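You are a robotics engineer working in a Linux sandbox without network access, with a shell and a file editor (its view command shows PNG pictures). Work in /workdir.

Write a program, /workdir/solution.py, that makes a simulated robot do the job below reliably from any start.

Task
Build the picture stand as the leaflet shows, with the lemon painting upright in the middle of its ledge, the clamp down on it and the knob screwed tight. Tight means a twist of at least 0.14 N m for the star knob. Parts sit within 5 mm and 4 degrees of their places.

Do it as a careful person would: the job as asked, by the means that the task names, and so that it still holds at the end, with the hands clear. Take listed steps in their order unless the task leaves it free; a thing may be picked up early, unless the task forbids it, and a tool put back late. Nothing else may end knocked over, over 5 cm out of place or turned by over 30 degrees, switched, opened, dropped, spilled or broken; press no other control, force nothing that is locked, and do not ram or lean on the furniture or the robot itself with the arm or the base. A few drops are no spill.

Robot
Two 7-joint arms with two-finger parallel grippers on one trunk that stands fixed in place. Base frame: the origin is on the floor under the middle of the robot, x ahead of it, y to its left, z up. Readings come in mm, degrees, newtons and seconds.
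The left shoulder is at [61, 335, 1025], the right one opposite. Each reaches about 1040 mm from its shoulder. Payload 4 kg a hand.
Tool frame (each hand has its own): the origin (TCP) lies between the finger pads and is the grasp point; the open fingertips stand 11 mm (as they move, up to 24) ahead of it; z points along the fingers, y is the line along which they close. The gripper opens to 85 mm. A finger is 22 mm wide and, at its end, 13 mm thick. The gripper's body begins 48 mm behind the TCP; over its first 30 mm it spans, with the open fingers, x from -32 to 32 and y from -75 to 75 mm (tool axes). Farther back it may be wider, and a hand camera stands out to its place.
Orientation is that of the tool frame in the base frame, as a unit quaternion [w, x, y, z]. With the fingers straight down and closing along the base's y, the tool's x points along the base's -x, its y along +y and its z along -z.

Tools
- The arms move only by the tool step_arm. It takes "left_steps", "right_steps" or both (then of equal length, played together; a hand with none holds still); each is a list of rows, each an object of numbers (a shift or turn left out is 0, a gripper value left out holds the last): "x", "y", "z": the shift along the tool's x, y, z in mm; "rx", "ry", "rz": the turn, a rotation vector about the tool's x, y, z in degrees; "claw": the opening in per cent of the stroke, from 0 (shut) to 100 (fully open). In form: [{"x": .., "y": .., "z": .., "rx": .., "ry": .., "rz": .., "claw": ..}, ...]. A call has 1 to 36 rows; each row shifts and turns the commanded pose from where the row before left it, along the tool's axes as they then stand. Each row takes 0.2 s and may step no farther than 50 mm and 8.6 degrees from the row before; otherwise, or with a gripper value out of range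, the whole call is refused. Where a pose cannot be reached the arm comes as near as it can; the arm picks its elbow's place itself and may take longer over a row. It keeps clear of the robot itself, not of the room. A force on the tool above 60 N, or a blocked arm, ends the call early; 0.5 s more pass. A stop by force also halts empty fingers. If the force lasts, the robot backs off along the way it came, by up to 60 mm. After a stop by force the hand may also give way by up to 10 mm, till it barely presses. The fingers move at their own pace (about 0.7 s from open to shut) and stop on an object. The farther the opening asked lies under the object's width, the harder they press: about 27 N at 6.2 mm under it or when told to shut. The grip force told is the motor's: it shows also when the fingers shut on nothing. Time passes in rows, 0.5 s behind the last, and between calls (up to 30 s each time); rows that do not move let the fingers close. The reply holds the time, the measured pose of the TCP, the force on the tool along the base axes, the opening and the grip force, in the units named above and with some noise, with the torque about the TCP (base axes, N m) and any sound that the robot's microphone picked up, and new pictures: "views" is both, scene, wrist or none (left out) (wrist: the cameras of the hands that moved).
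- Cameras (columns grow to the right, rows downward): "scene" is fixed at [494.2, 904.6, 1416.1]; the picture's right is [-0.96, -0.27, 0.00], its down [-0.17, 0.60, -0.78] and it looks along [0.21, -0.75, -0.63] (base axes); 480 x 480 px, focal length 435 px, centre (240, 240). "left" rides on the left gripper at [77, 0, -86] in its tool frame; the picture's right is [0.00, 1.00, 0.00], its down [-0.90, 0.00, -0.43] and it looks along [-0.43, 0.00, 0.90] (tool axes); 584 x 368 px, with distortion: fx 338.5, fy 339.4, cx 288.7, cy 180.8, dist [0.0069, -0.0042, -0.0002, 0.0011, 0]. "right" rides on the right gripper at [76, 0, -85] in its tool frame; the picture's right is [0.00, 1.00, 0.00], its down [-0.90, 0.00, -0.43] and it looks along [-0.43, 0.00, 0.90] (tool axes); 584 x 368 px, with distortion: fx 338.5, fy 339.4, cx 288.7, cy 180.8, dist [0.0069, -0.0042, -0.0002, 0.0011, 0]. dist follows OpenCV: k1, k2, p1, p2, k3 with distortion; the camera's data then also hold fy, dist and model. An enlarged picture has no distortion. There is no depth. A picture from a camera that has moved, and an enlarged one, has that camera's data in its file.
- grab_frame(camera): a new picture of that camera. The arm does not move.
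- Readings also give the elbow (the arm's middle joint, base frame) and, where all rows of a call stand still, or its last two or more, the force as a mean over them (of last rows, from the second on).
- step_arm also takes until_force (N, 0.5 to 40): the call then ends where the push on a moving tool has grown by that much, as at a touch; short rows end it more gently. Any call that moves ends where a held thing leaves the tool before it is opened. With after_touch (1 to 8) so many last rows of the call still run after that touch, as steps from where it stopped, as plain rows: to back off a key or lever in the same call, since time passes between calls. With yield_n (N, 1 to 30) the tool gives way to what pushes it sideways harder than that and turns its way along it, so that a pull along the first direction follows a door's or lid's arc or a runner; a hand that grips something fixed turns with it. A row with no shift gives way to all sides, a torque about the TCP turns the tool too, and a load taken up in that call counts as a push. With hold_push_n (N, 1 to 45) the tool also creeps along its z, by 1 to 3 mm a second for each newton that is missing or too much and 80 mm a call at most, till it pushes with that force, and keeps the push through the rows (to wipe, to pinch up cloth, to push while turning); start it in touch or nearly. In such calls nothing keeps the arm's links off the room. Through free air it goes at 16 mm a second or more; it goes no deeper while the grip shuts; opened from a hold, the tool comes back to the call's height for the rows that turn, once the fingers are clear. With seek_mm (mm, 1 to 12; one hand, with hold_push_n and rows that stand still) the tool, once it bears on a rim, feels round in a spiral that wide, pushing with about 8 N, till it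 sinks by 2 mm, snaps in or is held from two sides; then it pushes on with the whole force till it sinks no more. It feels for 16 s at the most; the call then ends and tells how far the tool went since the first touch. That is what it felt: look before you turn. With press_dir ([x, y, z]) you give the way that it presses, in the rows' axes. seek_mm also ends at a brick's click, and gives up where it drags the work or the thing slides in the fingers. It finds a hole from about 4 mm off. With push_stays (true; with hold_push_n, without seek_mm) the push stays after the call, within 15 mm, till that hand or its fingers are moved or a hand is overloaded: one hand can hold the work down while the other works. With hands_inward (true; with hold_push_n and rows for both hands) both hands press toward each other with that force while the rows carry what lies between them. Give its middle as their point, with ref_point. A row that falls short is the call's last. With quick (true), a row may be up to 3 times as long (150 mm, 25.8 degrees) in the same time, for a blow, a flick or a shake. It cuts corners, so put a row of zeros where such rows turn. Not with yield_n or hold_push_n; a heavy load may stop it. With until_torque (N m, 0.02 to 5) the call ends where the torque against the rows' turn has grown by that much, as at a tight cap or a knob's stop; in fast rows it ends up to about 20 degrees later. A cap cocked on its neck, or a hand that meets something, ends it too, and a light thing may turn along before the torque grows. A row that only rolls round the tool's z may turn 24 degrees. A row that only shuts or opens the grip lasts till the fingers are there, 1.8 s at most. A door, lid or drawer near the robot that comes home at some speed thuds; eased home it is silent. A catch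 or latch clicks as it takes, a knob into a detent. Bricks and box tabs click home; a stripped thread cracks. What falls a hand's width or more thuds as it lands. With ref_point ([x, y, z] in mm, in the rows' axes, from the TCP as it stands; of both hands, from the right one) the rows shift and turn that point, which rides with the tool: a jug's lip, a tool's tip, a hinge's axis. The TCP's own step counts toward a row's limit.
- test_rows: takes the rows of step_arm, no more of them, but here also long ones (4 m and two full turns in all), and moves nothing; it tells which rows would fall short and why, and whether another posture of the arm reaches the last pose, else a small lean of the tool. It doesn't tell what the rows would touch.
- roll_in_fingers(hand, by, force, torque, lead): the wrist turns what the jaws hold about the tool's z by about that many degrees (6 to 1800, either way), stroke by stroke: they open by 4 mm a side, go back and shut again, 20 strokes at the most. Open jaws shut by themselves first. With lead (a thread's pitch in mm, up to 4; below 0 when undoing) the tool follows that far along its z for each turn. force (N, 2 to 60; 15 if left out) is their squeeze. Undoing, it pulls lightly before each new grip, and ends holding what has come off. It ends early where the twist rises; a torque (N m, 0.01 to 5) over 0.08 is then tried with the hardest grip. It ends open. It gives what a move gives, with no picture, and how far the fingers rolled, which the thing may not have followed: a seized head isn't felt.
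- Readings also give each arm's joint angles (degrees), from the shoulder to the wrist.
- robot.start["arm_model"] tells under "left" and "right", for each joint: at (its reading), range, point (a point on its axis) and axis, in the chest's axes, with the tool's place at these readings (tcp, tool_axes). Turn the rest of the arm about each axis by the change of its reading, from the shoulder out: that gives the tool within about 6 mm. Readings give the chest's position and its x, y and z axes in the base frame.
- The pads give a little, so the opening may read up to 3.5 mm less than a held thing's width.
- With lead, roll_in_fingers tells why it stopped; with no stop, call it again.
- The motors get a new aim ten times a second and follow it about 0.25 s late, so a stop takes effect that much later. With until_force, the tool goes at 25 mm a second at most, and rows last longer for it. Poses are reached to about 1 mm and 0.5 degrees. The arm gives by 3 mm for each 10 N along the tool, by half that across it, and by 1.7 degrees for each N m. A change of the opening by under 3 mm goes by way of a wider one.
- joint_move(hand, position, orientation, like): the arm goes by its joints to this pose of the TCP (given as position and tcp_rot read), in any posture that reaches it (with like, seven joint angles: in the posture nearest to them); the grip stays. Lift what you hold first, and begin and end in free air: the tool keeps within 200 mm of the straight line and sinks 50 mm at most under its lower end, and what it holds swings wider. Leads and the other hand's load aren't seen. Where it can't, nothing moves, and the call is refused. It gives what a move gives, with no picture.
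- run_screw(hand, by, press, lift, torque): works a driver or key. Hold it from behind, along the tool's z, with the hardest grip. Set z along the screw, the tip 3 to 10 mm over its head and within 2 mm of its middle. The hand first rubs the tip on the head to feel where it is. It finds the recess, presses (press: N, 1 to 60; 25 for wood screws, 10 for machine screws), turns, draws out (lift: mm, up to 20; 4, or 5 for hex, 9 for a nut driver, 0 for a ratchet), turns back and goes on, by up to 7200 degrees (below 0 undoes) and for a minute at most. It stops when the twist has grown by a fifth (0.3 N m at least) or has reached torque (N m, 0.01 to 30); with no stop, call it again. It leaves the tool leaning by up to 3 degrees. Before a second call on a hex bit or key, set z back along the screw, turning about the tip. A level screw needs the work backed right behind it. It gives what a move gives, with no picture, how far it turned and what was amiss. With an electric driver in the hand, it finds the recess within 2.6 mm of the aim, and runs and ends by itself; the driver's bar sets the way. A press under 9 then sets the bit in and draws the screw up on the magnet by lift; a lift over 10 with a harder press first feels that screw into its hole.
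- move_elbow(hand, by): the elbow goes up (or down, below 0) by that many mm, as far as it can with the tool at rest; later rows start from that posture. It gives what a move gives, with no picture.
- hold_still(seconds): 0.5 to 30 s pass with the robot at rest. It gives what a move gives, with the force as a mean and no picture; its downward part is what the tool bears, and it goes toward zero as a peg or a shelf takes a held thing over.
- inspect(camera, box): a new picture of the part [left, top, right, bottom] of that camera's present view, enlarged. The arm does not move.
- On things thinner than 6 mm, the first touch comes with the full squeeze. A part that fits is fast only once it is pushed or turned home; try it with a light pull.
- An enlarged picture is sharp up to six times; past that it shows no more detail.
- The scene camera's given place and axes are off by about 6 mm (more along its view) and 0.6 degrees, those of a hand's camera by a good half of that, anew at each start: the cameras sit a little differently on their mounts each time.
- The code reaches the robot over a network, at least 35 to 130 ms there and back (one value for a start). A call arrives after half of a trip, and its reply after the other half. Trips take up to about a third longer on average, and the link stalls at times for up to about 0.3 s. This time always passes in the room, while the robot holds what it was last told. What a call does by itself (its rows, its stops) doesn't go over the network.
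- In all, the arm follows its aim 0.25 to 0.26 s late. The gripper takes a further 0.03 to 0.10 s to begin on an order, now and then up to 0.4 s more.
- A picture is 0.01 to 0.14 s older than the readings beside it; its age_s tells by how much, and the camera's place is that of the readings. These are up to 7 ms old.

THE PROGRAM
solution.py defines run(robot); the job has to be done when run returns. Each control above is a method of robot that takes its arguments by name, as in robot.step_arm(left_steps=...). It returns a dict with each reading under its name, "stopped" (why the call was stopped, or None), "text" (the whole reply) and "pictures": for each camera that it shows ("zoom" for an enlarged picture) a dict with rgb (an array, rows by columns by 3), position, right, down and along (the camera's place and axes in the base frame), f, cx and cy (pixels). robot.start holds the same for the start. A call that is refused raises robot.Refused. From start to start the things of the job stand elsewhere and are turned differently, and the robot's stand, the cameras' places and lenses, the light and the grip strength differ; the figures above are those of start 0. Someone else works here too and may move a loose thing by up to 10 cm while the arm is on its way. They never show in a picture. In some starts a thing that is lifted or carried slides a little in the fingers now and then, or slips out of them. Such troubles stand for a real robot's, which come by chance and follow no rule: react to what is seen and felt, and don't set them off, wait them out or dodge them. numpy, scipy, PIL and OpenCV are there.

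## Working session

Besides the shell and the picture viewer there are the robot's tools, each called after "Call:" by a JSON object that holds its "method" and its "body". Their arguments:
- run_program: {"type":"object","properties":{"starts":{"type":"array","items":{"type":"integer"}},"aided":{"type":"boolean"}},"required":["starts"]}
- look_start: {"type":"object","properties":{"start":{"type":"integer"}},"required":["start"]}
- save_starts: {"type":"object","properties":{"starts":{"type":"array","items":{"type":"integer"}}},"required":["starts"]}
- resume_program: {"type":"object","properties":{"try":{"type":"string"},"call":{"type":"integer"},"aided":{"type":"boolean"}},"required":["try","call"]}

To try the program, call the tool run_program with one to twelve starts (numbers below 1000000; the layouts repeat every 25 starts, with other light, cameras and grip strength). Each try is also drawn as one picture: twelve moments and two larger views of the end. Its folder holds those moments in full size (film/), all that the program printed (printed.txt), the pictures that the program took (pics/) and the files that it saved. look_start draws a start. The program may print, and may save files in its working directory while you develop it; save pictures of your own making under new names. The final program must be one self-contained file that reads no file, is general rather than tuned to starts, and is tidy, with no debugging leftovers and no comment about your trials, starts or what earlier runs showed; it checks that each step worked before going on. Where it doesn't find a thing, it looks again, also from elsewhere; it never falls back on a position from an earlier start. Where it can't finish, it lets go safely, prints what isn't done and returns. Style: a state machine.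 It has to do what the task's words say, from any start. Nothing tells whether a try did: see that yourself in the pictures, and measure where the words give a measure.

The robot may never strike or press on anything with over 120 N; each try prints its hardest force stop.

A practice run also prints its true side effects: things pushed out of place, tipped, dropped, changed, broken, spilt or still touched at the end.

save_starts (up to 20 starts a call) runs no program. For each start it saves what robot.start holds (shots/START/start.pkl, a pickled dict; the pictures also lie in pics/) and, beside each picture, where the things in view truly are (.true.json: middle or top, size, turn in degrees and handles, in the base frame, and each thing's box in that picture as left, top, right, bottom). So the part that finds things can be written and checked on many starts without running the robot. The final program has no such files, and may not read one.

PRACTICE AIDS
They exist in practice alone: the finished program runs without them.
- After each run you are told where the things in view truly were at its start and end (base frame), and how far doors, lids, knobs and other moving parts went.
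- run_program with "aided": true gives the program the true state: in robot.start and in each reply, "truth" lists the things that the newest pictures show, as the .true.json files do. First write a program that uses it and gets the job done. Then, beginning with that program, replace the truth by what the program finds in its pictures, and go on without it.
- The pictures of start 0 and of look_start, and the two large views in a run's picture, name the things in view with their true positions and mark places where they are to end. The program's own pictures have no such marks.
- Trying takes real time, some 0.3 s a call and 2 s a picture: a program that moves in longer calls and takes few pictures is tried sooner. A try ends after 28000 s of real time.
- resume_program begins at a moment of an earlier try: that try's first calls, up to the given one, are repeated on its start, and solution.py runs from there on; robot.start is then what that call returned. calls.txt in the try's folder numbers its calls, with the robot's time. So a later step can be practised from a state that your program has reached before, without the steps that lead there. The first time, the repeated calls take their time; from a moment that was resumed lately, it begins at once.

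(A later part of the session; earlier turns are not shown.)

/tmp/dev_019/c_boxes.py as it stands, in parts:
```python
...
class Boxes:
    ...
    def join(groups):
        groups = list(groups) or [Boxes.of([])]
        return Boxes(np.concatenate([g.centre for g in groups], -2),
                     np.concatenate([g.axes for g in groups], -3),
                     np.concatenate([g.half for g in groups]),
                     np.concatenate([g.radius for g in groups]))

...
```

Call:
{"method": "run_program", "body": {"starts": [0,2,3,5,6,7], "aided": true}}

```text
start 0: the program ran to its end; ended at 908 s after 466 calls; force stops 0; side effects: none; picture: runs/023_start0/film.png
truly, at the start (base frame, mm): stand base middle [713.0, 56.0, 766.0], turned -11.0 degrees; long mast middle [672.0, 232.0, 747.0], turned -92.0 degrees; side post middle [661.0, 292.0, 748.0], turned -95.0 degrees; side post middle [606.0, 347.0, 748.0], turned -92.0 degrees; canvas ledge middle [595.0, -270.0, 758.0], turned -88.0 degrees; top rail middle [642.0, 502.0, 749.0], turned -27.0 degrees; lemon painting middle [870.0, -208.0, 826.0], turned -115.0 degrees; canvas clamp middle [712.0, -145.0, 769.0], turned 10.0 degrees; star knob middle [601.0, -101.0, 761.0], turned 94.0 degrees; knob block middle [695.0, -295.0, 749.0], turned -90.0 degrees
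truly, at the end (base frame, mm): stand base middle [625.0, 59.0, 766.0], turned -83.0 degrees; long mast middle [629.0, 60.0, 900.0], turned -83.0 degrees; side post middle [628.0, -31.0, 847.0], turned -83.0 degrees; side post middle [605.0, 148.0, 847.0], turned -83.0 degrees; canvas ledge middle [594.0, 56.0, 806.0], turned -83.0 degrees; top rail middle [635.0, 61.0, 926.0], turned -83.0 degrees; lemon painting middle [601.0, 57.0, 882.0], turned -83.0 degrees; canvas clamp middle [634.0, 61.0, 980.0], turned -83.0 degrees; star knob middle [622.0, -444.0, 750.0], turned -63.0 degrees
7 grasp [ 70.   0. 170.] [-0.5  0.  -0.9] fits
    [382] confirm painting 293 0.93 0.93 [ 0.  -0.1  0.   0.  -0.  -0. ]
    [384] confirm painting 291 0.91 0.91 [-0.  -0.1 -0.  -0.   0.   0.1]
    [386] confirm painting 291 0.87 0.86 [ 0.3  0.  -0.   0.   0.  -0.1]
[389] t=760 cpu=175 carry
    [393] base 0.86 [-0.2 0.9 -0. ]; rail 541 0.66 0.55 [-0.3 2.6 0.5 -0.4 -0.2 0. ]
[396] t=775 cpu=177 insert
    [400] base 0.74 [ 0. -0.4 -0. ]; rail 396 0.67 0.65 [ 0.1 2.6 -0.1 -0.4 -0.  0. ]; HELD painting 850 0.96 0.94 d[ 0.1 0.  0.1 0.3 -0.1 0.3] at[ 1.1 -31.2 39.  -0.3 -0.3 -0.1]
    [404] base 0.75 [-0.2 0.2 -0. ]; rail 297 0.61 0.59 [-0.  2.7 -0. -0.4 0. -0. ]; HELD painting 854 0.94 0.93 d[-0.2 0. -0.  0.  0.2 0. ] at[-0.4 -4.2 30.9 -0.2 0.2 0.1]
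    at painting 4.1 False [-0.3 -0.2 -1.5]
    at painting 0.4 False [-0.3  0.1  3.7]
    [411] base 0.77 [ 0.2 -0.1 -0. ]; rail 262 0.63 0.61 [-0.2 2.6 -0. -0.6 0.  0.1]; HELD painting 553 0.90 0.78 d[-0.2 0.  0.2 0. -0.1 0. ] at[-0.7 -0.5 0.2 -0.2 0.  0.1]
    [417] base 0.70 [-0.1 0.1 0. ]; painting 849 0.81 0.77 [-0.6 0.5 0.2 -1.6 -0.1 -0.2]
    seated painting [0.8 1.7]
[417] t=799 cpu=181 choose_move
[417] t=799 cpu=182 take clamp right cost 22 w 50 grasp [ 0. -8. 27.] [0. 1. 0.] fits
    [423] confirm clamp 433 0.64 0.59 [ 0.2  0.   0.2 -0.   0.3 -0. ]
    [425] confirm clamp 459 0.67 0.66 [ 0.1  0.   0.2 -0.   0.  -0. ]
    [427] confirm clamp 469 0.65 0.58 [-0.1  0.   0.  -0.   0.1  0. ]
[430] t=826 cpu=183 carry
    [434] base 0.80 [-0.5 -0.8 0.1]; painting 448 0.79 0.78 [ 0.4 -0.  0. -2. -0. -0.3]
[439] t=848 cpu=184 insert
    [443] base 0.80 [0.4 0.7 0. ]; painting 449 0.71 0.70 [ 0.3 -0.1 0. -2. -0. -0.2]; HELD clamp 887 0.70 0.69 d[-0.2 -0.1 1.1 -0.  0.1 0. ] at[ -0.  1.3 120.6  0.1  0.1  0.1]
    [447] base 0.80 [-0.2 0.1 0. ]; painting 582 0.72 0.70 [ 0.4 -0.1 0. -2. -0. -0.2]; HELD clamp 911 0.70 0.67 d[ 0.3 -0.1 0. -0. -0. -0.1] at[ 1.4 4.3 95.3 -0.7 0.1 0.1]
    at clamp 68.8 False [0.3 0.  0.4]
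    at clamp 1.9 False [-0.1 -0.6 -1.3]
    at clamp 0.2 True [-0.2 -0.3  0.7]
    [455] base 0.81 [-0.5 -0. -0.1]; painting 281 0.86 0.82 [ 0.1 -0.1 0.2 -1.7 -0. -0.1]; HELD clamp 822 0.67 0.67 d[ 0.7 -0.1 -0.5 -0.  0.3 0. ] at[ 0.8 2. -0.3 -1.1 0.  0.1]
    [461] base 0.81 [ 0.7 -0.1 0. ]; clamp 765 0.69 0.66 [ 0.7 2.6 -0.3 -1.4 -0.2 -0.2]
    seated clamp [2.8 1.5]
[461] t=878 cpu=188 choose_move
No way to go on with the knob
[461] t=878 cpu=197 give_up
Not done: fitting the knob, tightening the knob

start 2: the program ran to its end; ended at 1262 s after 575 calls; force stops 0; side effects: none; picture: runs/023_start2/film.png
truly, at the start (base frame, mm): stand base middle [672.0, 65.0, 766.0], turned 166.0 degrees; long mast middle [671.0, 261.0, 747.0], turned -92.0 degrees; side post middle [708.0, 357.0, 748.0], turned -88.0 degrees; side post middle [629.0, 416.0, 748.0], turned -86.0 degrees; canvas ledge middle [545.0, -230.0, 758.0], turned 91.0 degrees; top rail middle [653.0, 488.0, 749.0], turned -3.0 degrees; lemon painting middle [795.0, -235.0, 826.0], turned -88.0 degrees; canvas clamp middle [903.0, -125.0, 769.0], turned -107.0 degrees; star knob middle [685.0, -161.0, 761.0], turned -3.0 degrees; knob block middle [695.0, -245.0, 749.0], turned -90.0 degrees
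truly, at the end (base frame, mm): stand base middle [610.0, 49.0, 766.0], turned -90.0 degrees; long mast middle [614.0, 47.0, 900.0], turned -90.0 degrees; side post middle [601.0, -42.0, 847.0], turned -90.0 degrees; side post middle [602.0, 138.0, 847.0], turned -90.0 degrees; canvas ledge middle [579.0, 48.0, 806.0], turned -90.0 degrees; top rail middle [620.0, 48.0, 926.0], turned -90.0 degrees; lemon painting middle [587.0, 48.0, 881.0], turned -90.0 degrees; canvas clamp middle [619.0, 46.0, 980.0], turned -89.0 degrees; star knob middle [607.0, 46.0, 996.0], turned -86.0 degrees
 3.7 False [ 0.   0.8 -0.4]
    at clamp 0.3 True [ 0.7 -0.5  1.1]
    [493] base 0.73 [-0.  0.1 -0. ]; ledge 123 0.31 0.31 [ 0.1 0.1 0.  0. -0.  0.2]; painting 214 0.95 0.94 [-0. -0.5 -0. -1.8 -0.  0.2]; HELD clamp 907 0.67 0.63 d[ 0.3 -0.1 -0.3 -0.1 -0.1 0. ] at[ 0.5 2.3 -0.2 -0.8 0.1 0.3]
    [499] base 0.73 [ 0.3 -0.1 0. ]; clamp 868 0.67 0.58 [ 0.4 2.8 -0.2 -1. -0.1 0.2]
    seated clamp [2.8 1. ]
[499] t=953 cpu=218 choose_move
[499] t=953 cpu=218 take knob right cost 24 w 27 grasp [-0.  0. 54.] [ 0.  0. -1.] fits
    [504] confirm knob 185 0.7 0.64 [-0.   0.2 -0.   0.  -0.   0.5]
    [506] confirm knob 200 0.67 0.6 [-0.6 -0.1 -0.   0.   0.  -0.1]
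    [508] confirm knob 215 0.57 0.48 [ 0.1  0.2 -0.  -0.   0.   0. ]
[511] t=976 cpu=219 carry
    [514] base 0.61 [ 0.3 -0. -0. ]; clamp 552 0.64 0.64 [-0.  2.6 -0.2 -1.6 -0. -0.1]
[519] t=990 cpu=221 start_thread
    [523] base 0.61 [-0.2 0.4 0.1]; clamp 1315 0.66 0.62 [ 0.2 2.7 -0.1 -1.1 -0.  0.1]; HELD knob 435 0.56 0.50 d[-0.4 -0.1 1. -0.  0.5 0. ] at[ -0.6  0.  31.2 -0.3 -0.6 -60.1]
    [529] base 0.62 [-0.1 -0.1 -0. ]; clamp 1321 0.66 0.60 [ 0.4 3. -0.3 -0.9 -0.  0.1]; HELD knob 502 0.46 0.32 d[ 0.4 -0. -0.6 0.1 0.9 0. ] at[ 1.8 1.  4.5 -0.6 -0.5 41.2]
    [533] base 0.64 [-0. -0. -0.]; clamp 1325 0.68 0.62 [ 0.6 3.1 -0.3 -0.8 -0.  0.1]; HELD knob 492 0.48 0.41 d[ 0.6 0.  0.3 0.1 -0.9 0.1] at[ 0.1 -0.6 -1.3 -1.  1. 40.9]
    touch True -4.1 [0.3 0.9 1.1]
    turned -7.3 [-2.6 -0.1  2.8]
    [542] base 0.63 [ 0.3 -0.5 -0. ]; clamp 1188 0.67 0.61 [ 1.3 2.2 -0.3 -0.5 -0.1 -0. ]; HELD knob 490 0.64 0.35 d[ 1. -0. -0.4 0.1 -1.3 0.1] at[ 0.9 -0.3 -7.2 -1.5 1.6 79.7]
    pull False -4.7 [0.1 0.  3. ]
[543] t=1049 cpu=245 tighten
    [546] base 0.65 [ 0.2 0.4 -0. ]; knob 604 0.64 0.61 [ 0.9 0.2 -8.8 -0.9 0.2 20.1]
    [552] base 0.64 [0.5 0.1 0. ]; knob 481 0.67 0.64 [ 1.5  0.2 -11.1 -1.1  0.3 21.2]
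    height -7.46 None
    [558] base 0.64 [-0.4 -0.2 0. ]; knob 490 0.67 0.64 [ 0.9  0. -13.5 -1.1  0.4 22. ]
    height -9.84 None
   [560 roll_in_fingers] STOP the twist at the wrist rose to the torque asked for
    [564] base 0.66 [0.7 0.1 0. ]; knob 504 0.63 0.60 [ 2.2  0.2 -13.6 -1.1  0.6 -19. ]
    height -10.06 the twist at the wrist rose to the torque asked for
[565] t=1232 cpu=252 choose_move
[565] t=1232 cpu=252 finish
    [571] base 0.67 [-1.4 0.2 -0.1]; right post 226 0.37 0.37 [-0.1 -0.2 0. -0.9 -0.2 -0.2]; knob 431 0.61 0.60 [ 2.2  0.2 -14.  -1.2  0.6 -19. ]
The stand is built and the knob is tight

start 3: the program ran to its end; ended at 1400 s after 611 calls; force stops 0; side effects: none; picture: runs/023_start3/film.png
truly, at the start (base frame, mm): stand base middle [693.0, -74.0, 766.0], turned -167.0 degrees; long mast middle [702.0, 117.0, 747.0], turned -82.0 degrees; side post middle [660.0, 188.0, 748.0], turned -96.0 degrees; side post middle [662.0, 245.0, 748.0], turned -97.0 degrees; canvas ledge middle [607.0, -433.0, 758.0], turned 99.0 degrees; top rail middle [808.0, 357.0, 749.0], turned 154.0 degrees; lemon painting middle [952.0, -272.0, 826.0], turned -85.0 degrees; canvas clamp middle [724.0, -273.0, 769.0], turned -95.0 degrees; star knob middle [575.0, -243.0, 761.0], turned -48.0 degrees
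truly, at the end (base frame, mm): stand base middle [631.0, -73.0, 766.0], turned -90.0 degrees; long mast middle [635.0, -74.0, 900.0], turned -90.0 degrees; side post middle [623.0, 17.0, 847.0], turned -90.0 degrees; side post middle [623.0, -164.0, 847.0], turned -90.0 degrees; canvas ledge middle [600.0, -73.0, 806.0], turned -90.0 degrees; top rail middle [642.0, -74.0, 926.0], turned 90.0 degrees; lemon painting middle [608.0, -72.0, 881.0], turned -90.0 degrees; canvas clamp middle [640.0, -75.0, 980.0], turned -90.0 degrees; star knob middle [628.0, -75.0, 996.0], turned -31.0 degrees
.1 0.  3.3]
    [517] base 0.88 [ 0.6 -0.2 0.1]; painting 258 0.79 0.78 [-0.2 -0.2 -0.1 -1.8 -0.  0.1]; HELD clamp 893 0.57 0.46 d[ 0.2 0. -0.2 -0.1 0. -0. ] at[-0.6 3. -0.2 -0.9 -0.1 -0.1]
    [523] base 0.90 [ 0.2 0.1 -0.1]; clamp 876 0.63 0.50 [-0.3 2.9 -0.5 -1.3 -0.3 -0.5]
    seated clamp [2.9 1.5]
[523] t=1043 cpu=204 choose_move
[523] t=1043 cpu=205 take knob right cost 49 w 27 grasp [-0. -0. 54.] [ 0.  0. -1.] fits
    [530] confirm knob 205 0.59 0.57 [-0.  -0.1 -0.  -0.   0.   1.2]
    [532] confirm knob 217 0.64 0.61 [ 0.   0.2 -0.  -0.   0.  -0.6]
    [534] confirm knob 238 0.59 0.55 [-0.1  0.1 -0.   0.  -0.   0.1]
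[537] t=1074 cpu=206 carry
    [540] base 0.87 [ 0.5 -0.2 0.1]; clamp 560 0.61 0.59 [-0.5 2.9 -0.1 -1.2 -0.2 -0.4]
[545] t=1089 cpu=207 start_thread
    [549] base 0.86 [0.1 0.3 0. ]; clamp 1373 0.64 0.53 [-1.  2.7 -0.4 -1.4 -0.1 -0.4]; HELD knob 606 0.53 0.39 d[-0.2 0.1 0.2 0.1 0.6 0. ] at[ -0.5  0.4  32.2  0.2  0.3 -120.1]
    [556] base 0.87 [-0.4 -0.2 0. ]; clamp 1476 0.70 0.67 [-0.4 2.8 -0.6 -1.5 0. -0.3]; HELD knob 476 0.54 0.43 d[ 0.6 0.  0.2 -0. -0.9 -0. ] at[ -1.  -0.2  3.6 -0.  2.9 171.5]
    [560] base 0.86 [-0.  0.1 0. ]; clamp 1464 0.68 0.66 [-0.5 2.8 -0.5 -1.4 0. -0.2]; HELD knob 456 0.54 0.43 d[-0.4 0.  0.2 -0.  0.1 -0.1] at[ 0.1  0.  -1.5 -1.  2.3 171.8]
    touch False -3.9 [ 0.2 -0.7  0.3]
    turned -7.7 [-3.   0.1  1.3]
    [569] base 0.86 [ 0. -0. 0.]; clamp 1360 0.67 0.59 [-0.3 2.5 0.1 -1.5 -0. -0.3]; HELD knob 428 0.50 0.49 d[-0.6 0. -0.3 0.  0.9 -0.1] at[ -1.1  1.5  -8.1  0.2  -0.8 -148.4]
    pull False -4.6 [ 0.7  0.1 -0.7]
[570] t=1163 cpu=237 tighten
    [573] base 0.87 [0.2 0.1 0. ]; knob 566 0.58 0.57 [-0.5 0.3 -8.3 -1.6 0.2 32. ]
    [579] base 0.86 [-0.9 -0.1 -0. ]; knob 536 0.61 0.57 [ -1.2 -0.1 -10.4 -1.8 -0.3 -5.5]
    height -6.92 None
    [585] base 0.86 [ 0.7 0.1 -0.1]; knob 507 0.63 0.54 [ -0.3 -0.1 -13.1 -1.8 -0.4 -4.9]
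    height -9.68 None
   [587 roll_in_fingers] STOP the twist at the wrist rose to the torque asked for
    [591] base 0.86 [ 1.2 0.3 -0. ]; knob 514 0.67 0.55 [ 2.  0.1 -13.8 -2.  -0.6 -8.8]
    height -10.41 the twist at the wrist rose to the torque asked for
[592] t=1349 cpu=244 choose_move
[592] t=1349 cpu=244 push_back
    [601] confirm rest 407 0.48 0.13 [ 8.9  2.7 -0.  -0.  -0.  31.3]
[601] t=1374 cpu=246 choose_move
[601] t=1374 cpu=246 finish
    [608] base 0.76 [-0.6 -0.5 0.2]; knob 357 0.57 0.48 [ 1.7 -0.1 -13.4 -2.  -0.6 -8.8]
The stand is built and the knob is tight

start 5: the program ran to its end; ended at 1250 s after 537 calls; force stops 0; side effects: none; picture: runs/023_start5/film.png
truly, at the start (base frame, mm): stand base middle [657.0, 0.0, 766.0], turned -90.0 degrees; long mast middle [676.0, 203.0, 747.0], turned -90.0 degrees; side post middle [670.0, 248.0, 748.0], turned -89.0 degrees; side post middle [663.0, 293.0, 748.0], turned -90.0 degrees; canvas ledge middle [575.0, -283.0, 758.0], turned 91.0 degrees; top rail middle [712.0, 391.0, 749.0], turned -154.0 degrees; lemon painting middle [907.0, -229.0, 826.0], turned -57.0 degrees; canvas clamp middle [822.0, -14.0, 769.0], turned -82.0 degrees; star knob middle [523.0, -64.0, 761.0], turned 6.0 degrees
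truly, at the end (base frame, mm): stand base middle [655.0, 0.0, 766.0], turned -90.0 degrees; long mast middle [659.0, -1.0, 900.0], turned -90.0 degrees; side post middle [647.0, 90.0, 847.0], turned -90.0 degrees; side post middle [647.0, -91.0, 847.0], turned -90.0 degrees; canvas ledge middle [624.0, 0.0, 806.0], turned -90.0 degrees; top rail middle [666.0, -1.0, 926.0], turned -90.0 degrees; lemon painting middle [632.0, -1.0, 881.0], turned -90.0 degrees; canvas clamp middle [664.0, -2.0, 980.0], turned -90.0 degrees; star knob middle [652.0, -2.0, 996.0], turned -88.0 degrees
d[ 0.3 -0.1 0.1 -0.1 -0. -0. ] at[ 0.9 3.6 96.8 -0.8 0. -0. ]
    at clamp 68.4 False [-0.1 -1.2 -0.5]
    at clamp 6.0 False [-0.4 -0.5 -0.3]
    at clamp 0.2 False [-0.7  0.2  2.3]
    [453] base 0.91 [-0.6 -0.2 -0.1]; painting 144 0.95 0.93 [ 0. -0.4 0.1 -1.9 -0. -0. ]; HELD clamp 937 0.66 0.65 d[ 0.3 -0.1 -0.2 -0.1 0.1 0. ] at[ 1.  2.4 -0.3 -1.  0.1 0.1]
    [459] base 0.92 [0.6 0.2 0.1]; clamp 804 0.67 0.61 [ 0.5 2.2 -0.2 -1.  0.  0.2]
    seated clamp [2.3 1.1]
[459] t=923 cpu=223 choose_move
[459] t=923 cpu=224 take knob left cost 23 w 27 grasp [-0. -0. 54.] [ 0.  0. -1.] fits
    [466] confirm knob 206 0.7 0.69 [-0.   0.1 -0.   0.  -0.   0.5]
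    [468] confirm knob 216 0.69 0.67 [-0.1  0.3 -0.  -0.   0.  -0.2]
    [470] confirm knob 235 0.56 0.52 [ 0.   0.2 -0.  -0.   0.   0.3]
[473] t=960 cpu=225 carry
    [477] base 0.65 [-1.3 -1.1 -0.1]; clamp 549 0.71 0.68 [-0.1 2.7 -0.5 -1.  0.1 0.3]
[482] t=978 cpu=226 start_thread
    [486] base 0.65 [ 1.2 0.4 -0. ]; clamp 1300 0.66 0.63 [ 0.  2.8 -0.5 -1.1 0.1 0.3]; HELD knob 469 0.52 0.41 d[-0.5 -0.1 0.6 0. -0.7 0.1] at[-1. -1.6 31.1 -0.8 0.7 -0. ]
    [492] base 0.65 [-0.3 -0.2 0. ]; clamp 1339 0.70 0.68 [ 0.  2.7 -0.4 -1.2 0.1 0.3]; HELD knob 475 0.54 0.34 d[ 0.9 -0. -0.4 0. -0.7 -0. ] at[ 1.2 0.5 5. -1.5 0.7 35.3]
    [497] base 0.65 [0.1 0. 0. ]; clamp 1353 0.71 0.64 [ 0.1 2.8 -0.4 -1.1 0.1 0.2]; HELD knob 476 0.54 0.33 d[-0.3 -0.1 -0. -0.  1.1 0.1] at[-0.  0.3 -0.2 0.2 0.2 35.4]
    touch True -3.5 [-0.4  0.1  1.3]
    turned -5.8 [-1.1 -0.1  2.9]
    [506] base 0.66 [-0.8 -1.5 -0.2]; clamp 1283 0.70 0.60 [ 0.1 1.6 0.2 -0.4 -0.  0.9]; HELD knob 464 0.49 0.44 d[-0.1 -0. -0.3 -0.1 0.9 -0. ] at[ 0.6 0.5 -7.  0.4 1. 75.7]
    pull False -5.1 [0.8 1.3 0.7]
[507] t=1043 cpu=256 tighten
    [510] base 0.63 [0.4 1.5 0.1]; knob 538 0.59 0.57 [-0.3 0. -8.9 -0.5 0.9 15.7]
    [516] base 0.63 [-0.1 0.4 0.1]; knob 573 0.62 0.57 [ -0.2 -0.2 -10.7 -1.  0.7 -2.8]
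    height -7.39 None
    [522] base 0.64 [-0. -0.  0.1]; knob 554 0.66 0.64 [ 0.3 -0.1 -12.5 -0.1  1.6 56.1]
    height -9.39 None
   [524 roll_in_fingers] STOP the twist at the wrist rose to the torque asked for
    [528] base 0.62 [ 1. -0.4 -0. ]; knob 529 0.64 0.62 [ 0.5 -0.4 -13.5 -0.9  1.8 35.8]
    height -10.21 the twist at the wrist rose to the torque asked for
[529] t=1227 cpu=263 choose_move
[529] t=1227 cpu=263 finish
    [535] base 0.81 [-0.3 0.4 -0.1]; knob 299 0.58 0.48 [ 1.5  0.1 -13.4 -0.8  1.9 35.7]
The stand is built and the knob is tight

start 6: the program ran to its end; ended at 933 s after 480 calls; force stops 0; side effects: none; picture: runs/023_start6/film.png
truly, at the start (base frame, mm): stand base middle [738.0, 118.0, 766.0], turned 0.0 degrees; long mast middle [711.0, 275.0, 747.0], turned -97.0 degrees; side post middle [670.0, 354.0, 748.0], turned -87.0 degrees; side post middle [703.0, 394.0, 748.0], turned -90.0 degrees; canvas ledge middle [627.0, -272.0, 758.0], turned -97.0 degrees; top rail middle [708.0, 488.0, 749.0], turned -24.0 degrees; lemon painting middle [897.0, -216.0, 826.0], turned -78.0 degrees; canvas clamp middle [743.0, -130.0, 769.0], turned -154.0 degrees; star knob middle [723.0, -349.0, 761.0], turned 115.0 degrees; knob block middle [745.0, -245.0, 749.0], turned -90.0 degrees
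truly, at the end (base frame, mm): stand base middle [625.0, 64.0, 766.0], turned -83.0 degrees; long mast middle [629.0, 64.0, 900.0], turned -83.0 degrees; side post middle [606.0, 152.0, 847.0], turned -83.0 degrees; side post middle [628.0, -26.0, 847.0], turned -83.0 degrees; canvas ledge middle [594.0, 59.0, 806.0], turned -82.0 degrees; top rail middle [635.0, 65.0, 926.0], turned -83.0 degrees; lemon painting middle [860.0, -220.0, 826.0], turned -52.0 degrees; star knob middle [723.0, -349.0, 761.0], turned 115.0 degrees
 confirm block 693 0.48 0.39 [-0.1  0.1 -0.  -0.  -0.  -0.1]
    painting [0.58]
    [414] found painting [ 855. -223.  826.] up [-0.  0.  1.]
[414] t=813 cpu=138 choose_move
[414] t=813 cpu=139 take painting left cost 65 w 17 grasp [-90.   0. 167.] [ 0.7  0.  -0.7] fits
    [419] confirm painting 482 0.26 0.23 [ 0.  -2.7 -0.   0.   0.  -2. ]
Trouble: the painting is no longer where it was
[419] t=825 cpu=140 recover
[421] t=827 cpu=140 search
    [432] confirm base 712 0.78 0.75 [ 0.2  0.  -0.  -0.   0.   0. ]
    [432] confirm clamp 948 0.71 0.69 [-0.1  0.   0.1  0.  -0.  -0. ]
    [432] confirm knob 401 0.63 0.56 [ 0.2 -0.  -0.  -0.   0.   0.1]
    [432] confirm block 690 0.47 0.39 [ 0.1 -0.1 -0.  -0.   0.   0.4]
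    painting [0.58]
    [432] found painting [ 856. -223.  826.] up [-0.  0.  1.]
[432] t=846 cpu=141 choose_move
[432] t=846 cpu=141 take painting left cost 66 w 17 grasp [-90.   0. 167.] [ 0.7  0.  -0.7] fits
    [437] confirm painting 479 0.25 0.23 [-0.2 -3.  -0.   0.  -0.  -2.3]
Trouble: the painting is no longer where it was
[437] t=857 cpu=142 recover
[439] t=860 cpu=142 search
    [450] confirm base 715 0.79 0.76 [-0.2 -0.2  0.  -0.   0.  -0. ]
    [450] confirm clamp 979 0.73 0.69 [ 0.2  0.  -0.2 -0.  -0.  -0. ]
    [450] confirm knob 399 0.62 0.55 [-0.4  0.2 -0.  -0.   0.  -0.2]
    [450] confirm block 695 0.52 0.43 [-0.2  0.2 -0.  -0.   0.  -0.3]
    painting [0.58]
    [450] found painting [ 855. -222.  826.] up [-0.  0.  1.]
[450] t=878 cpu=144 choose_move
[450] t=878 cpu=144 take painting left cost 66 w 17 grasp [-90.   0. 167.] [ 0.7  0.  -0.7] fits
    [455] confirm painting 479 0.25 0.23 [ 0.1 -2.8  0.   0.  -0.  -2.2]
Trouble: the painting is no longer where it was
[455] t=889 cpu=145 recover
[457] t=892 cpu=145 search
    [468] confirm base 717 0.8 0.77 [ 0.   0.2 -0.  -0.   0.   0.1]
    [468] confirm clamp 979 0.73 0.7 [-0.2  0.   0.1 -0.  -0.  -0. ]
    [468] confirm knob 398 0.62 0.56 [ 0.4 -0.  -0.  -0.   0.   0.3]
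    [468] confirm block 695 0.51 0.41 [ 0.2  0.  -0.  -0.   0.   0. ]
    painting [0.58]
    [468] found painting [ 856. -222.  826.] up [0. 0. 1.]
[468] t=911 cpu=147 choose_move
[468] t=911 cpu=147 take painting left cost 66 w 17 grasp [-90.   0. 167.] [ 0.7  0.  -0.7] fits
    [473] confirm painting 485 0.25 0.22 [ 0.3 -2.7 -0.   0.   0.  -2.1]
Trouble: the painting is no longer where it was
[473] t=923 cpu=148 give_up
Not done: fitting the painting, fitting the clamp, fitting the knob, tightening the knob

start 7: the program did not end by itself; ended at 25496 s after 11239 calls; force stops 0; side effects: none; picture: runs/023_start7/film.png
truly, at the start (base frame, mm): stand base middle [727.0, 139.0, 766.0], turned -175.0 degrees; long mast middle [719.0, 322.0, 747.0], turned -95.0 degrees; side post middle [662.0, 382.0, 748.0], turned -92.0 degrees; side post middle [736.0, 471.0, 748.0], turned -122.0 degrees; canvas ledge middle [572.0, -116.0, 758.0], turned -90.0 degrees; top rail middle [808.0, 595.0, 749.0], turned 6.0 degrees; lemon painting middle [840.0, -158.0, 826.0], turned -123.0 degrees; canvas clamp middle [675.0, -68.0, 769.0], turned 164.0 degrees; star knob middle [727.0, -292.0, 761.0], turned 158.0 degrees; knob block middle [695.0, -195.0, 749.0], turned -90.0 degrees
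truly, at the end (base frame, mm): stand base middle [629.0, 150.0, 766.0], turned -90.0 degrees; long mast middle [633.0, 150.0, 900.0], turned -90.0 degrees; side post middle [617.0, 452.0, 748.0], turned 30.0 degrees; side post middle [620.0, 60.0, 847.0], turned -90.0 degrees; canvas ledge middle [572.0, -116.0, 758.0], turned -90.0 degrees; top rail middle [808.0, 595.0, 749.0], turned 6.0 degrees; lemon painting middle [840.0, -158.0, 826.0], turned -123.0 degrees; canvas clamp middle [675.0, -68.0, 769.0], turned 164.0 degrees; leaflet middle [1022.0, 318.0, 873.0], turned -81.0 degrees; beech peg middle [820.0, 819.0, 762.0], turned -90.0 degrees; notched corner brace middle [611.0, 881.0, 750.0], turned 88.0 degrees; notched corner brace middle [677.0, 885.0, 750.0], turned -91.0 degrees
0.  0.]
[11121] t=25231 cpu=11985 carry
[11123] t=25233 cpu=11985 set_down
    [11136] confirm left post 758 0.84 0.67 [ 0.2  0.  -0.3  0.  -0.2 -0. ]
[11136] t=25254 cpu=11991 search
[11136] t=25254 cpu=11991 choose_move
[11136] t=25254 cpu=12010 take left post left cost 14 w 20 grasp [  0. -19.  85.] [0. 1. 0.] [661. 374.]
    [11139] confirm left post 395 0.83 0.67 [-0.1  0.  -0.1 -0.  -0.  -0. ]
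    [11141] confirm left post 393 0.76 0.65 [ 0.3  0.   0.2 -0.  -0.   0. ]
    [11143] confirm left post 278 0.8 0.8 [-0.  0. -0. -0. -0.  0.]
[11147] t=25286 cpu=12010 carry
[11149] t=25288 cpu=12011 set_down
    [11162] confirm left post 761 0.84 0.69 [ 0.6  0.  -0.2  0.  -0.2 -0. ]
[11162] t=25308 cpu=12014 search
[11162] t=25308 cpu=12014 choose_move
[11162] t=25308 cpu=12030 take left post left cost 14 w 20 grasp [  0. -19.  85.] [0. 1. 0.] [661. 374.]
    [11165] confirm left post 399 0.81 0.67 [ 0.1  0.  -0.  -0.  -0.  -0. ]
    [11167] confirm left post 394 0.77 0.64 [ 0.1  0.   0.5 -0.  -0.  -0. ]
    [11169] confirm left post 281 0.8 0.8 [-0.2  0.  -0.  -0.   0.   0. ]
[11173] t=25338 cpu=12030 carry
[11175] t=25339 cpu=12031 set_down
    [11188] confirm left post 754 0.82 0.65 [ 0.7  0.  -1.   0.  -0.2 -0. ]
[11188] t=25358 cpu=12034 search
[11188] t=25358 cpu=12034 choose_move
[11188] t=25358 cpu=12051 take left post left cost 14 w 20 grasp [  0. -19.  85.] [0. 1. 0.] [661. 374.]
    [11191] confirm left post 395 0.82 0.65 [ 0.2  0.  -0.5 -0.  -0.  -0. ]
    [11193] confirm left post 397 0.8 0.64 [ 0.1  0.   0.6 -0.  -0.   0. ]
    [11195] confirm left post 281 0.8 0.8 [-0.1  0.  -0.  -0.  -0.   0. ]
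[11198] t=25388 cpu=12051 carry
[11200] t=25390 cpu=12052 set_down
    [11213] confirm left post 758 0.83 0.64 [ 0.5  0.  -0.   0.  -0.2 -0. ]
[11213] t=25410 cpu=12057 search
[11213] t=25410 cpu=12057 choose_move
[11213] t=25410 cpu=12080 take left post left cost 14 w 20 grasp [  0. -19.  85.] [0. 1. 0.] [661. 374.]
    [11216] confirm left post 395 0.82 0.67 [ 0.3  0.  -0.  -0.  -0.  -0. ]
    [11218] confirm left post 397 0.78 0.65 [-0.2  0.  -0.1 -0.  -0.   0. ]
    [11220] confirm left post 280 0.8 0.8 [ 0.3  0.  -0.  -0.  -0.   0. ]
[11223] t=25446 cpu=12080 carry
[11225] t=25449 cpu=12081 set_down
    [11238] confirm left post 757 0.83 0.62 [ 1.1  0.  -0.   0.  -0.2 -0. ]
[11238] t=25470 cpu=12086 search
[11238] t=25470 cpu=12086 choose_move
[11238] t=25470 cpu=12111 take left post left cost 14 w 20 grasp [  0. -19.  85.] [0. 1. 0.] [661. 374.]
```

```bash
cd /workdir; cat > /tmp/sum.sh <<'E'
#!/bin/bash
# condensed story of tries
for d in "$@"; do echo "== $d"; python3 - "$d" <<'P'
import sys,re
out=[]
for l in open(sys.argv[1]+'/printed.txt'):
    l=l.rstrip()
    m=re.match(r'\[(\d+)\] t=(\d+) cpu=\d+ (\w+)(.*)',l)
    if m:
        if m[3] in('take','draw_near'): out.append(f"\n[{m[1]}]{m[3]} "+' '.join(m[4].split(' cost')[0].split())+(' fit' if 'fits' in l else ' lay'))
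        elif m[3] in('put_back','take_again','push_back','finish','give_up','tighten'): out.append(f'[{m[1]}]{m[3]}')
        last=m[2]
    elif l.startswith('    at '): w=re.match(r'    at [a-z ]+ (\S+) (\w+)',l); out.append(w[1]+('!' if w[2]=='True' else ''))
    elif l.startswith('    felt'): out.append('~'+l.split()[2])
    elif l.startswith('    seated'): out.append('seated'+l[l.index('['):])
    elif re.match(r'    (touch|pull|height)',l): out.append(' '.join(l.split()[:3])[:22])
    elif re.match(r'Trouble|Not |No |Cannot|The stand|Traceback',l) or 'heard' in l or 'found' in l and 'REFUSED' not in l: out.append('<'+l.strip()[:95]+'>')
    elif 'STOP' in l and 'left the tool' not in l and 'torque' not in l: out.append('<'+l.strip()[:110]+'>')
print(' '.join(out),'t',last)
P
done
E
chmod +x /tmp/sum.sh; /tmp/sum.sh runs/023_*
```

```text
== runs/023_start0

[33]take knob right lay <[73] found knob [ 620. -445.  752.] up [0.87 0.5  0.  ]> 
[73]take base left lay 
[102]take mast left fit 21.0 3.5 1.2! seated[1.7 0.9] 
[148]take right post left fit 19.5 3.9 0.2! seated[1.2 1.1] 
[198]take left post left fit 20.5 3.1 -0.5! seated[0.6 0.9] 
[249]take ledge left fit 242.0 2.8 0.4! seated[0.7 0.1] 
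[297]take rail left fit 107.4 28.1 25.2 10.6 3.8 0.2 seated[2.6 1.1] 
[354]draw_near painting right lay 
[379]take painting right fit 4.1 0.4 seated[0.8 1.7] 
[417]take clamp right fit 68.8 1.9 0.2! seated[2.8 1.5] <No way to go on with the knob> [461]give_up <Not done: fitting the knob, tightening the knob> t 878
== runs/023_start2

[32]take base right lay 
[62]take mast left fit 21.0 3.7 0.3! seated[2.7 0.9] 
[110]take right post left fit 20.9 3.4 0.3! seated[0.9 0.4] 
[160]take left post left fit 25.4! ~13.7 5.3 0.4 seated[0.6 0.1] 
[211]take ledge right lay 
[241]take ledge right fit 242.1 8.2 2.4 9.1 8.6 1.6 seated[0.5 0.3] 
[301]take rail left fit 106.7 28.0 24.7 12.0 4.8 0.7 seated[2.9 0.6] 
[357]draw_near painting right lay 
[383]take painting right fit 3.8 0.0 seated[1.5 1.2] 
[423]take clamp right lay 
[454]take clamp right fit 69.6 3.7 0.3! seated[2.8 1. ] 
[499]take knob right fit touch True -4.1 pull False -4.7 [543]tighten height -7.46 None height -9.84 None height -10.06 the [565]finish <The stand is built and the knob is tight> t 1232
== runs/023_start3

[33]take base right lay <Trouble: the base did not come up> <[56] found base [692. -68. 766.] up [0. 0. 1.]> 
[56]take base right lay <Trouble: the base did not come down on the table> 
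[96]take mast left fit 27.5! ~18.4 3.8 0.1 seated[3.9 1.2] <Trouble: the mast is not seen at its place> 
[153]take right post left fit 20.6 3.7 0.5 seated[0.7 0.8] 
[199]take left post left fit 21.3 3.2 0.2! seated[1.6 1. ] 
[248]take ledge right lay 
[279]take ledge right fit 242.0 2.3 0.5! seated[1.  0.3] 
[326]take rail left fit <Trouble: the rail did not come up> <[350] found rail [808. 358. 749.] up [-0. -0.  1.]> 
[350]take rail left fit 105.5 25.7 22.3 12.3 4.5 0.0 seated[2.4 1.1] 
[406]draw_near painting right lay 
[428]take painting right fit 2.6 0.1 seated[1.3 0.8] 
[470]take clamp right fit <Trouble: the clamp has slid in the fingers> 69.0 4.2 -0.5 seated[2.9 1.5] 
[523]take knob right fit touch False -3.9 pull False -4.6 [570]tighten height -6.92 None height -9.68 None height -10.41 the [592]push_back [601]finish <The stand is built and the knob is tight> t 1374
== runs/023_start5

[33]take clamp right lay <Trouble: the fingers stand at 54 mm on the clamp> 
[44]take clamp right lay 
[74]take mast left fit 19.7 3.0 0.0! seated[1.4 1. ] 
[117]take right post left fit 19.5 3.3 0.4! seated[0.6 0.5] 
[166]take left post left fit 26.6! ~19.9 3.3 -0.1 seated[1.  1.1] 
[216]take ledge right lay 
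[248]take ledge left fit 242.7 4.9 0.3 seated[0.8 0.6] 
[293]take rail right fit 107.4 29.6 26.2 11.6 4.7 0.1 seated[1.9 0.8] 
[350]draw_near painting right lay 
[376]take painting left fit 3.2 0.3! seated[1.1 1.3] 
[417]take clamp right fit 68.4 6.0 0.2 seated[2.3 1.1] 
[459]take knob left fit touch True -3.5 pull False -5.1 [507]tighten height -7.39 None height -9.39 None height -10.21 the [529]finish <The stand is built and the knob is tight> t 1227
== runs/023_start6

[32]take base left lay 
[61]take mast left fit 19.7 4.4 0.4! seated[1.9 1. ] 
[108]take right post left fit 20.2 3.8 0.2 seated[1. 1.] 
[157]take left post left fit 21.3 3.7 -0.5 seated[0.4 0.8] 
[211]take ledge left fit 241.0 2.5 0.0! seated[0.6 0.2] 
[267]take rail left fit 106.3 29.5 25.2 10.9 2.7 -0.2! seated[2.5 0.9] 
[323]draw_near painting right lay <Trouble: the painting is no longer where it was> <[360] found painting [ 856. -223.  826.] up [ 0. -0.  1.]> 
[360]take painting left fit <Trouble: the painting is no longer where it was> <[378] found painting [ 856. -223.  826.] up [0. 0. 1.]> 
[378]take painting left fit <Trouble: the painting is no longer where it was> <[396] found painting [ 855. -223.  826.] up [0. 0. 1.]> 
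[396]take painting left fit <Trouble: the painting is no longer where it was> <[414] found painting [ 855. -223.  826.] up [-0.  0.  1.]> 
[414]take painting left fit <Trouble: the painting is no longer where it was> <[432] found painting [ 856. -223.  826.] up [-0.  0.  1.]> 
[432]take painting left fit <Trouble: the painting is no longer where it was> <[450] found painting [ 855. -222.  826.] up [-0.  0.  1.]> 
[450]take painting left fit <Trouble: the painting is no longer where it was> <[468] found painting [ 856. -222.  826.] up [0. 0. 1.]> 
[468]take painting left fit <Trouble: the painting is no longer where it was> [473]give_up <Not done: fitting the painting, fitting the clamp, fitting the knob, tightening the knob> t 923
== runs/023_start7

[32]take base left lay <Trouble: the base is no longer where it was> <[47] found base [785. 189. 766.] up [0. 0. 1.]> 
[47]take base left lay 
[77]take mast left fit 20.5 2.9 0.6! seated[3.3 0.9] 
[125]take right post left fit 21.4 4.4 0.6! seated[0.6 0.3] 
[174]take left post left lay 
[209]take left post left lay 
[235]take left post left lay 
[261]take left post left lay 
[286]take left post left lay 
[312]take left post left lay 
[337]take left post left lay 
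[363]take left post left lay 
[388]take left post left lay 
[413]take left post left lay 
[438]take left post left lay 
[463]take left post left lay 
[488]take left post left lay 
[514]take left post left lay 
[540]take left post left lay 
[565]take left post left lay 
[590]take left post left lay 
[615]take left post left lay 
[641]take left post left lay 
[667]take left post left lay 
[693]take left post left lay 
[718]take left post left lay 
[743]take left post left lay 
[768]take left post left lay 
[793]take left post left lay 
[819]take left post left lay 
[845]take left post left lay 
[870]take left post left lay 
[895]take left post left lay 
[921]take left post left lay 
[947]take left post left lay 
[973]take left post left lay 
[999]take left post left lay 
[1024]take left post left lay 
[1049]take left post left lay 
[1075]take left post left lay 
[1100]take left post left lay 
[1126]take left post left lay 
[1152]take left post left lay 
[1178]take left post left lay 
[1204]take left post left lay 
[1229]take left post left lay 
[1255]take left post left lay 
[1281]take left post left lay 
[1306]take left post left lay 
[1332]take left post left lay 
[1358]take left post left lay 
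[1384]take left post left lay 
[1410]take left post left lay 
[1435]take left post left lay 
[1460]take left post left lay 
[1485]take left post left lay 
[1511]take left post left lay 
[1536]take left post left lay 
[1561]take left post left lay 
[1586]take left post left lay 
[1612]take left post left lay 
[1637]take left post left lay 
[1663]take left post left lay 
[1688]take left post left lay 
[1714]take left post left lay 
[1740]take left post left lay 
[1766]take left post left lay 
[1792]take left post left lay 
[1817]take left post left lay 
[1842]take left post left lay 
[1867]take left post left lay 
[1892]take left post left lay 
[1918]take left post left lay 
[1944]take left post left lay 
[1969]take left post left lay 
[1995]take left post left lay 
[2020]take left post left lay 
[2045]take left post left lay 
[2071]take left post left lay 
[2097]take left post left lay 
[2122]take left post left lay 
[2148]take left post left lay 
[2174]take left post left lay 
[2200]take left post left lay 
[2226]take left post left lay 
[2252]take left post left lay 
[2277]take left post left lay 
[2303]take left post left lay 
[2329]take left post left lay 
[2354]take left post left lay 
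[2379]take left post left lay 
[2405]take left post left lay 
[2431]take left post left lay 
[2456]take left post left lay 
[2481]take left post left lay 
[2507]take left post left lay 
[2533]take left post left lay 
[2559]take left post left lay 
[2585]take left post left lay 
[2611]take left post left lay 
[2637]take left post left lay 
[2663]take left post left lay 
[2689]take left post left lay 
[2715]take left post left lay 
[2741]take left post left lay 
[2767]take left post left lay 
[2793]take left post left lay 
[2819]take left post left lay 
[2844]take left post left lay 
[2869]take left post left lay 
[2894]take left post left lay 
[2920]take left post left lay 
[2946]take left post left lay 
[2971]take left post left lay 
[2996]take left post left lay 
[3022]take left post left lay 
[3047]take left post left lay 
[3072]take left post left lay 
[3098]take left post left lay 
[3124]take left post left lay 
[3150]take left post left lay 
[3175]take left post left lay 
[3201]take left post left lay 
[3227]take left post left lay 
[3253]take left post left lay 
[3279]take left post left lay 
[3305]take left post left lay 
[3331]take left post left lay 
[3357]take left post left lay 
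[3383]take left post left lay 
[3409]take left post left lay 
[3435]take left post left lay 
[3461]take left post left lay 
[3486]take left post left lay 
[3511]take left post left lay 
[3536]take left post left lay 
[3561]take left post left lay 
[3587]take left post left lay 
[3612]take left post left lay 
[3638]take left post left lay 
[3664]take left post left lay 
[3689]take left post left lay 
[3714]take left post left lay 
[3740]take left post left lay 
[3765]take left post left lay 
[3791]take left post left lay 
[3816]take left post left lay 
[3842]take left post left lay 
[3867]take left post left lay 
[3893]take left post left lay 
[3919]take left post left lay 
[3944]take left post left lay 
[3969]take left post left lay 
[3995]take left post left lay 
[4021]take left post left lay 
[4046]take left post left lay 
[4072]take left post left lay 
[4097]take left post left lay 
[4123]take left post left lay 
[4148]take left post left lay 
[4174]take left post left lay 
[4199]take left post left lay 
[4224]take left post left lay 
[4249]take left post left lay 
[4275]take left post left lay 
[4301]take left post left lay 
[4326]take left post left lay 
[4352]take left post left lay 
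[4377]take left post left lay 
[4403]take left post left lay 
[4429]take left post left lay 
[4455]take left post left lay 
[4481]take left post left lay 
[4506]take left post left lay 
[4532]take left post left lay 
[4558]take left post left lay 
[4584]take left post left lay 
[4610]take left post left lay 
[4636]take left post left lay 
[4661]take left post left lay 
[4687]take left post left lay 
[4712]take left post left lay 
[4737]take left post left lay 
[4762]take left post left lay 
[4787]take left post left lay 
[4813]take left post left lay 
[4838]take left post left lay 
[4864]take left post left lay 
[4889]take left post left lay 
[4914]take left post left lay 
[4940]take left post left lay 
[4965]take left post left lay 
[4991]take left post left lay 
[5017]take left post left lay 
[5043]take left post left lay 
[5069]take left post left lay 
[5094]take left post left lay 
[5120]take left post left lay 
[5145]take left post left lay 
[5170]take left post left lay 
[5196]take left post left lay 
[5221]take left post left lay 
[5247]take left post left lay 
[5273]take left post left lay 
[5299]take left post left lay 
[5325]take left post left lay 
[5351]take left post left lay 
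[5377]take left post left lay 
[5403]take left post left lay 
[5429]take left post left lay 
[5454]take left post left lay 
[5479]take left post left lay 
[5504]take left post left lay 
[5529]take left post left lay 
[5555]take left post left lay 
[5581]take left post left lay 
[5607]take left post left lay 
[5633]take left post left lay 
[5658]take left post left lay 
[5684]take left post left lay 
[5709]take left post left lay 
[5735]take left post left lay 
[5761]take left post left lay 
[5786]take left post left lay 
[5811]take left post left lay 
[5837]take left post left lay 
[5863]take left post left lay 
[5888]take left post left lay 
[5913]take left post left lay 
[5939]take left post left lay 
[5964]take left post left lay 
[5990]take left post left lay 
[6015]take left post left lay 
[6040]take left post left lay 
[6066]take left post left lay 
[6092]take left post left lay 
[6117]take left post left lay 
[6143]take left post left lay 
[6168]take left post left lay 
[6194]take left post left lay 
[6220]take left post left lay 
[6246]take left post left lay 
[6272]take left post left lay 
[6298]take left post left lay 
[6324]take left post left lay 
[6350]take left post left lay 
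[6376]take left post left lay 
[6402]take left post left lay 
[6428]take left post left lay 
[6454]take left post left lay 
[6480]take left post left lay 
[6506]take left post left lay 
[6532]take left post left lay 
[6557]take left post left lay 
[6583]take left post left lay 
[6608]take left post left lay 
[6634]take left post left lay 
[6659]take left post left lay 
[6684]take left post left lay 
[6710]take left post left lay 
[6735]take left post left lay 
[6761]take left post left lay 
[6787]take left post left lay 
[6812]take left post left lay 
[6837]take left post left lay 
[6863]take left post left lay 
[6888]take left post left lay 
[6914]take left post left lay 
[6940]take left post left lay 
[6966]take left post left lay 
[6992]take left post left lay 
[7017]take left post left lay 
[7042]take left post left lay 
[7068]take left post left lay 
[7094]take left post left lay 
[7120]take left post left lay 
[7146]take left post left lay 
[7172]take left post left lay 
[7198]take left post left lay 
[7224]take left post left lay 
[7250]take left post left lay 
[7275]take left post left lay 
[7300]take left post left lay 
[7325]take left post left lay 
[7350]take left post left lay 
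[7376]take left post left lay 
[7401]take left post left lay 
[7426]take left post left lay 
[7452]take left post left lay 
[7477]take left post left lay 
[7502]take left post left lay 
[7528]take left post left lay 
[7553]take left post left lay 
[7579]take left post left lay 
[7605]take left post left lay 
[7631]take left post left lay 
[7656]take left post left lay 
[7681]take left post left lay 
[7706]take left post left lay 
[7732]take left post left lay 
[7757]take left post left lay 
[7782]take left post left lay 
[7807]take left post left lay 
[7832]take left post left lay 
[7857]take left post left lay 
[7883]take left post left lay 
[7909]take left post left lay 
[7934]take left post left lay 
[7959]take left post left lay 
[7984]take left post left lay 
[8010]take left post left lay 
[8036]take left post left lay 
[8061]take left post left lay 
[8086]take left post left lay 
[8111]take left post left lay 
[8137]take left post left lay 
[8163]take left post left lay 
[8189]take left post left lay 
[8215]take left post left lay 
[8241]take left post left lay 
[8267]take left post left lay 
[8293]take left post left lay 
[8319]take left post left lay 
[8345]take left post left lay 
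[8371]take left post left lay 
[8396]take left post left lay 
[8422]take left post left lay 
[8447]take left post left lay 
[8472]take left post left lay 
[8498]take left post left lay 
[8523]take left post left lay 
[8548]take left post left lay 
[8573]take left post left lay 
[8598]take left post left lay 
[8623]take left post left lay 
[8648]take left post left lay 
[8673]take left post left lay 
[8699]take left post left lay 
[8724]take left post left lay 
[8749]take left post left lay 
[8774]take left post left lay 
[8799]take left post left lay 
[8825]take left post left lay 
[8850]take left post left lay 
[8875]take left post left lay 
[8900]take left post left lay 
[8925]take left post left lay 
[8950]take left post left lay 
[8976]take left post left lay 
[9002]take left post left lay 
[9027]take left post left lay 
[9052]take left post left lay 
[9078]take left post left lay 
[9103]take left post left lay 
[9128]take left post left lay 
[9154]take left post left lay 
[9180]take left post left lay 
[9206]take left post left lay 
[9232]take left post left lay 
[9257]take left post left lay 
[9282]take left post left lay 
[9307]take left post left lay 
[9332]take left post left lay 
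[9357]take left post left lay 
[9383]take left post left lay 
[9409]take left post left lay 
[9434]take left post left lay 
[9460]take left post left lay 
[9485]take left post left lay 
[9511]take left post left lay 
[9536]take left post left lay 
[9562]take left post left lay 
[9587]take left post left lay 
[9612]take left post left lay 
[9638]take left post left lay 
[9663]take left post left lay 
[9689]take left post left lay 
[9714]take left post left lay 
[9739]take left post left lay 
[9764]take left post left lay 
[9789]take left post left lay 
[9814]take left post left lay 
[9840]take left post left lay 
[9865]take left post left lay 
[9891]take left post left lay 
[9917]take left post left lay 
[9942]take left post left lay 
[9967]take left post left lay 
[9993]take left post left lay 
[10019]take left post left lay 
[10044]take left post left lay 
[10070]take left post left lay 
[10095]take left post left lay 
[10121]take left post left lay 
[10146]take left post left lay 
[10171]take left post left lay 
[10196]take left post left lay 
[10222]take left post left lay 
[10248]take left post left lay 
[10274]take left post left lay 
[10299]take left post left lay 
[10324]take left post left lay 
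[10349]take left post left lay 
[10374]take left post left lay 
[10400]take left post left lay 
[10426]take left post left lay 
[10452]take left post left lay 
[10477]take left post left lay 
[10503]take left post left lay 
[10528]take left post left lay 
[10554]take left post left lay 
[10580]take left post left lay 
[10605]take left post left lay 
[10630]take left post left lay 
[10655]take left post left lay 
[10681]take left post left lay 
[10707]take left post left lay 
[10732]take left post left lay 
[10757]take left post left lay 
[10783]take left post left lay 
[10809]take left post left lay 
[10834]take left post left lay 
[10860]take left post left lay 
[10885]take left post left lay 
[10910]take left post left lay 
[10936]take left post left lay 
[10961]take left post left lay 
[10986]take left post left lay 
[11011]take left post left lay 
[11036]take left post left lay 
[11061]take left post left lay 
[11086]take left post left lay 
[11111]take left post left lay 
[11136]take left post left lay 
[11162]take left post left lay 
[11188]take left post left lay 
[11213]take left post left lay 
[11238]take left post left lay t 25470
```

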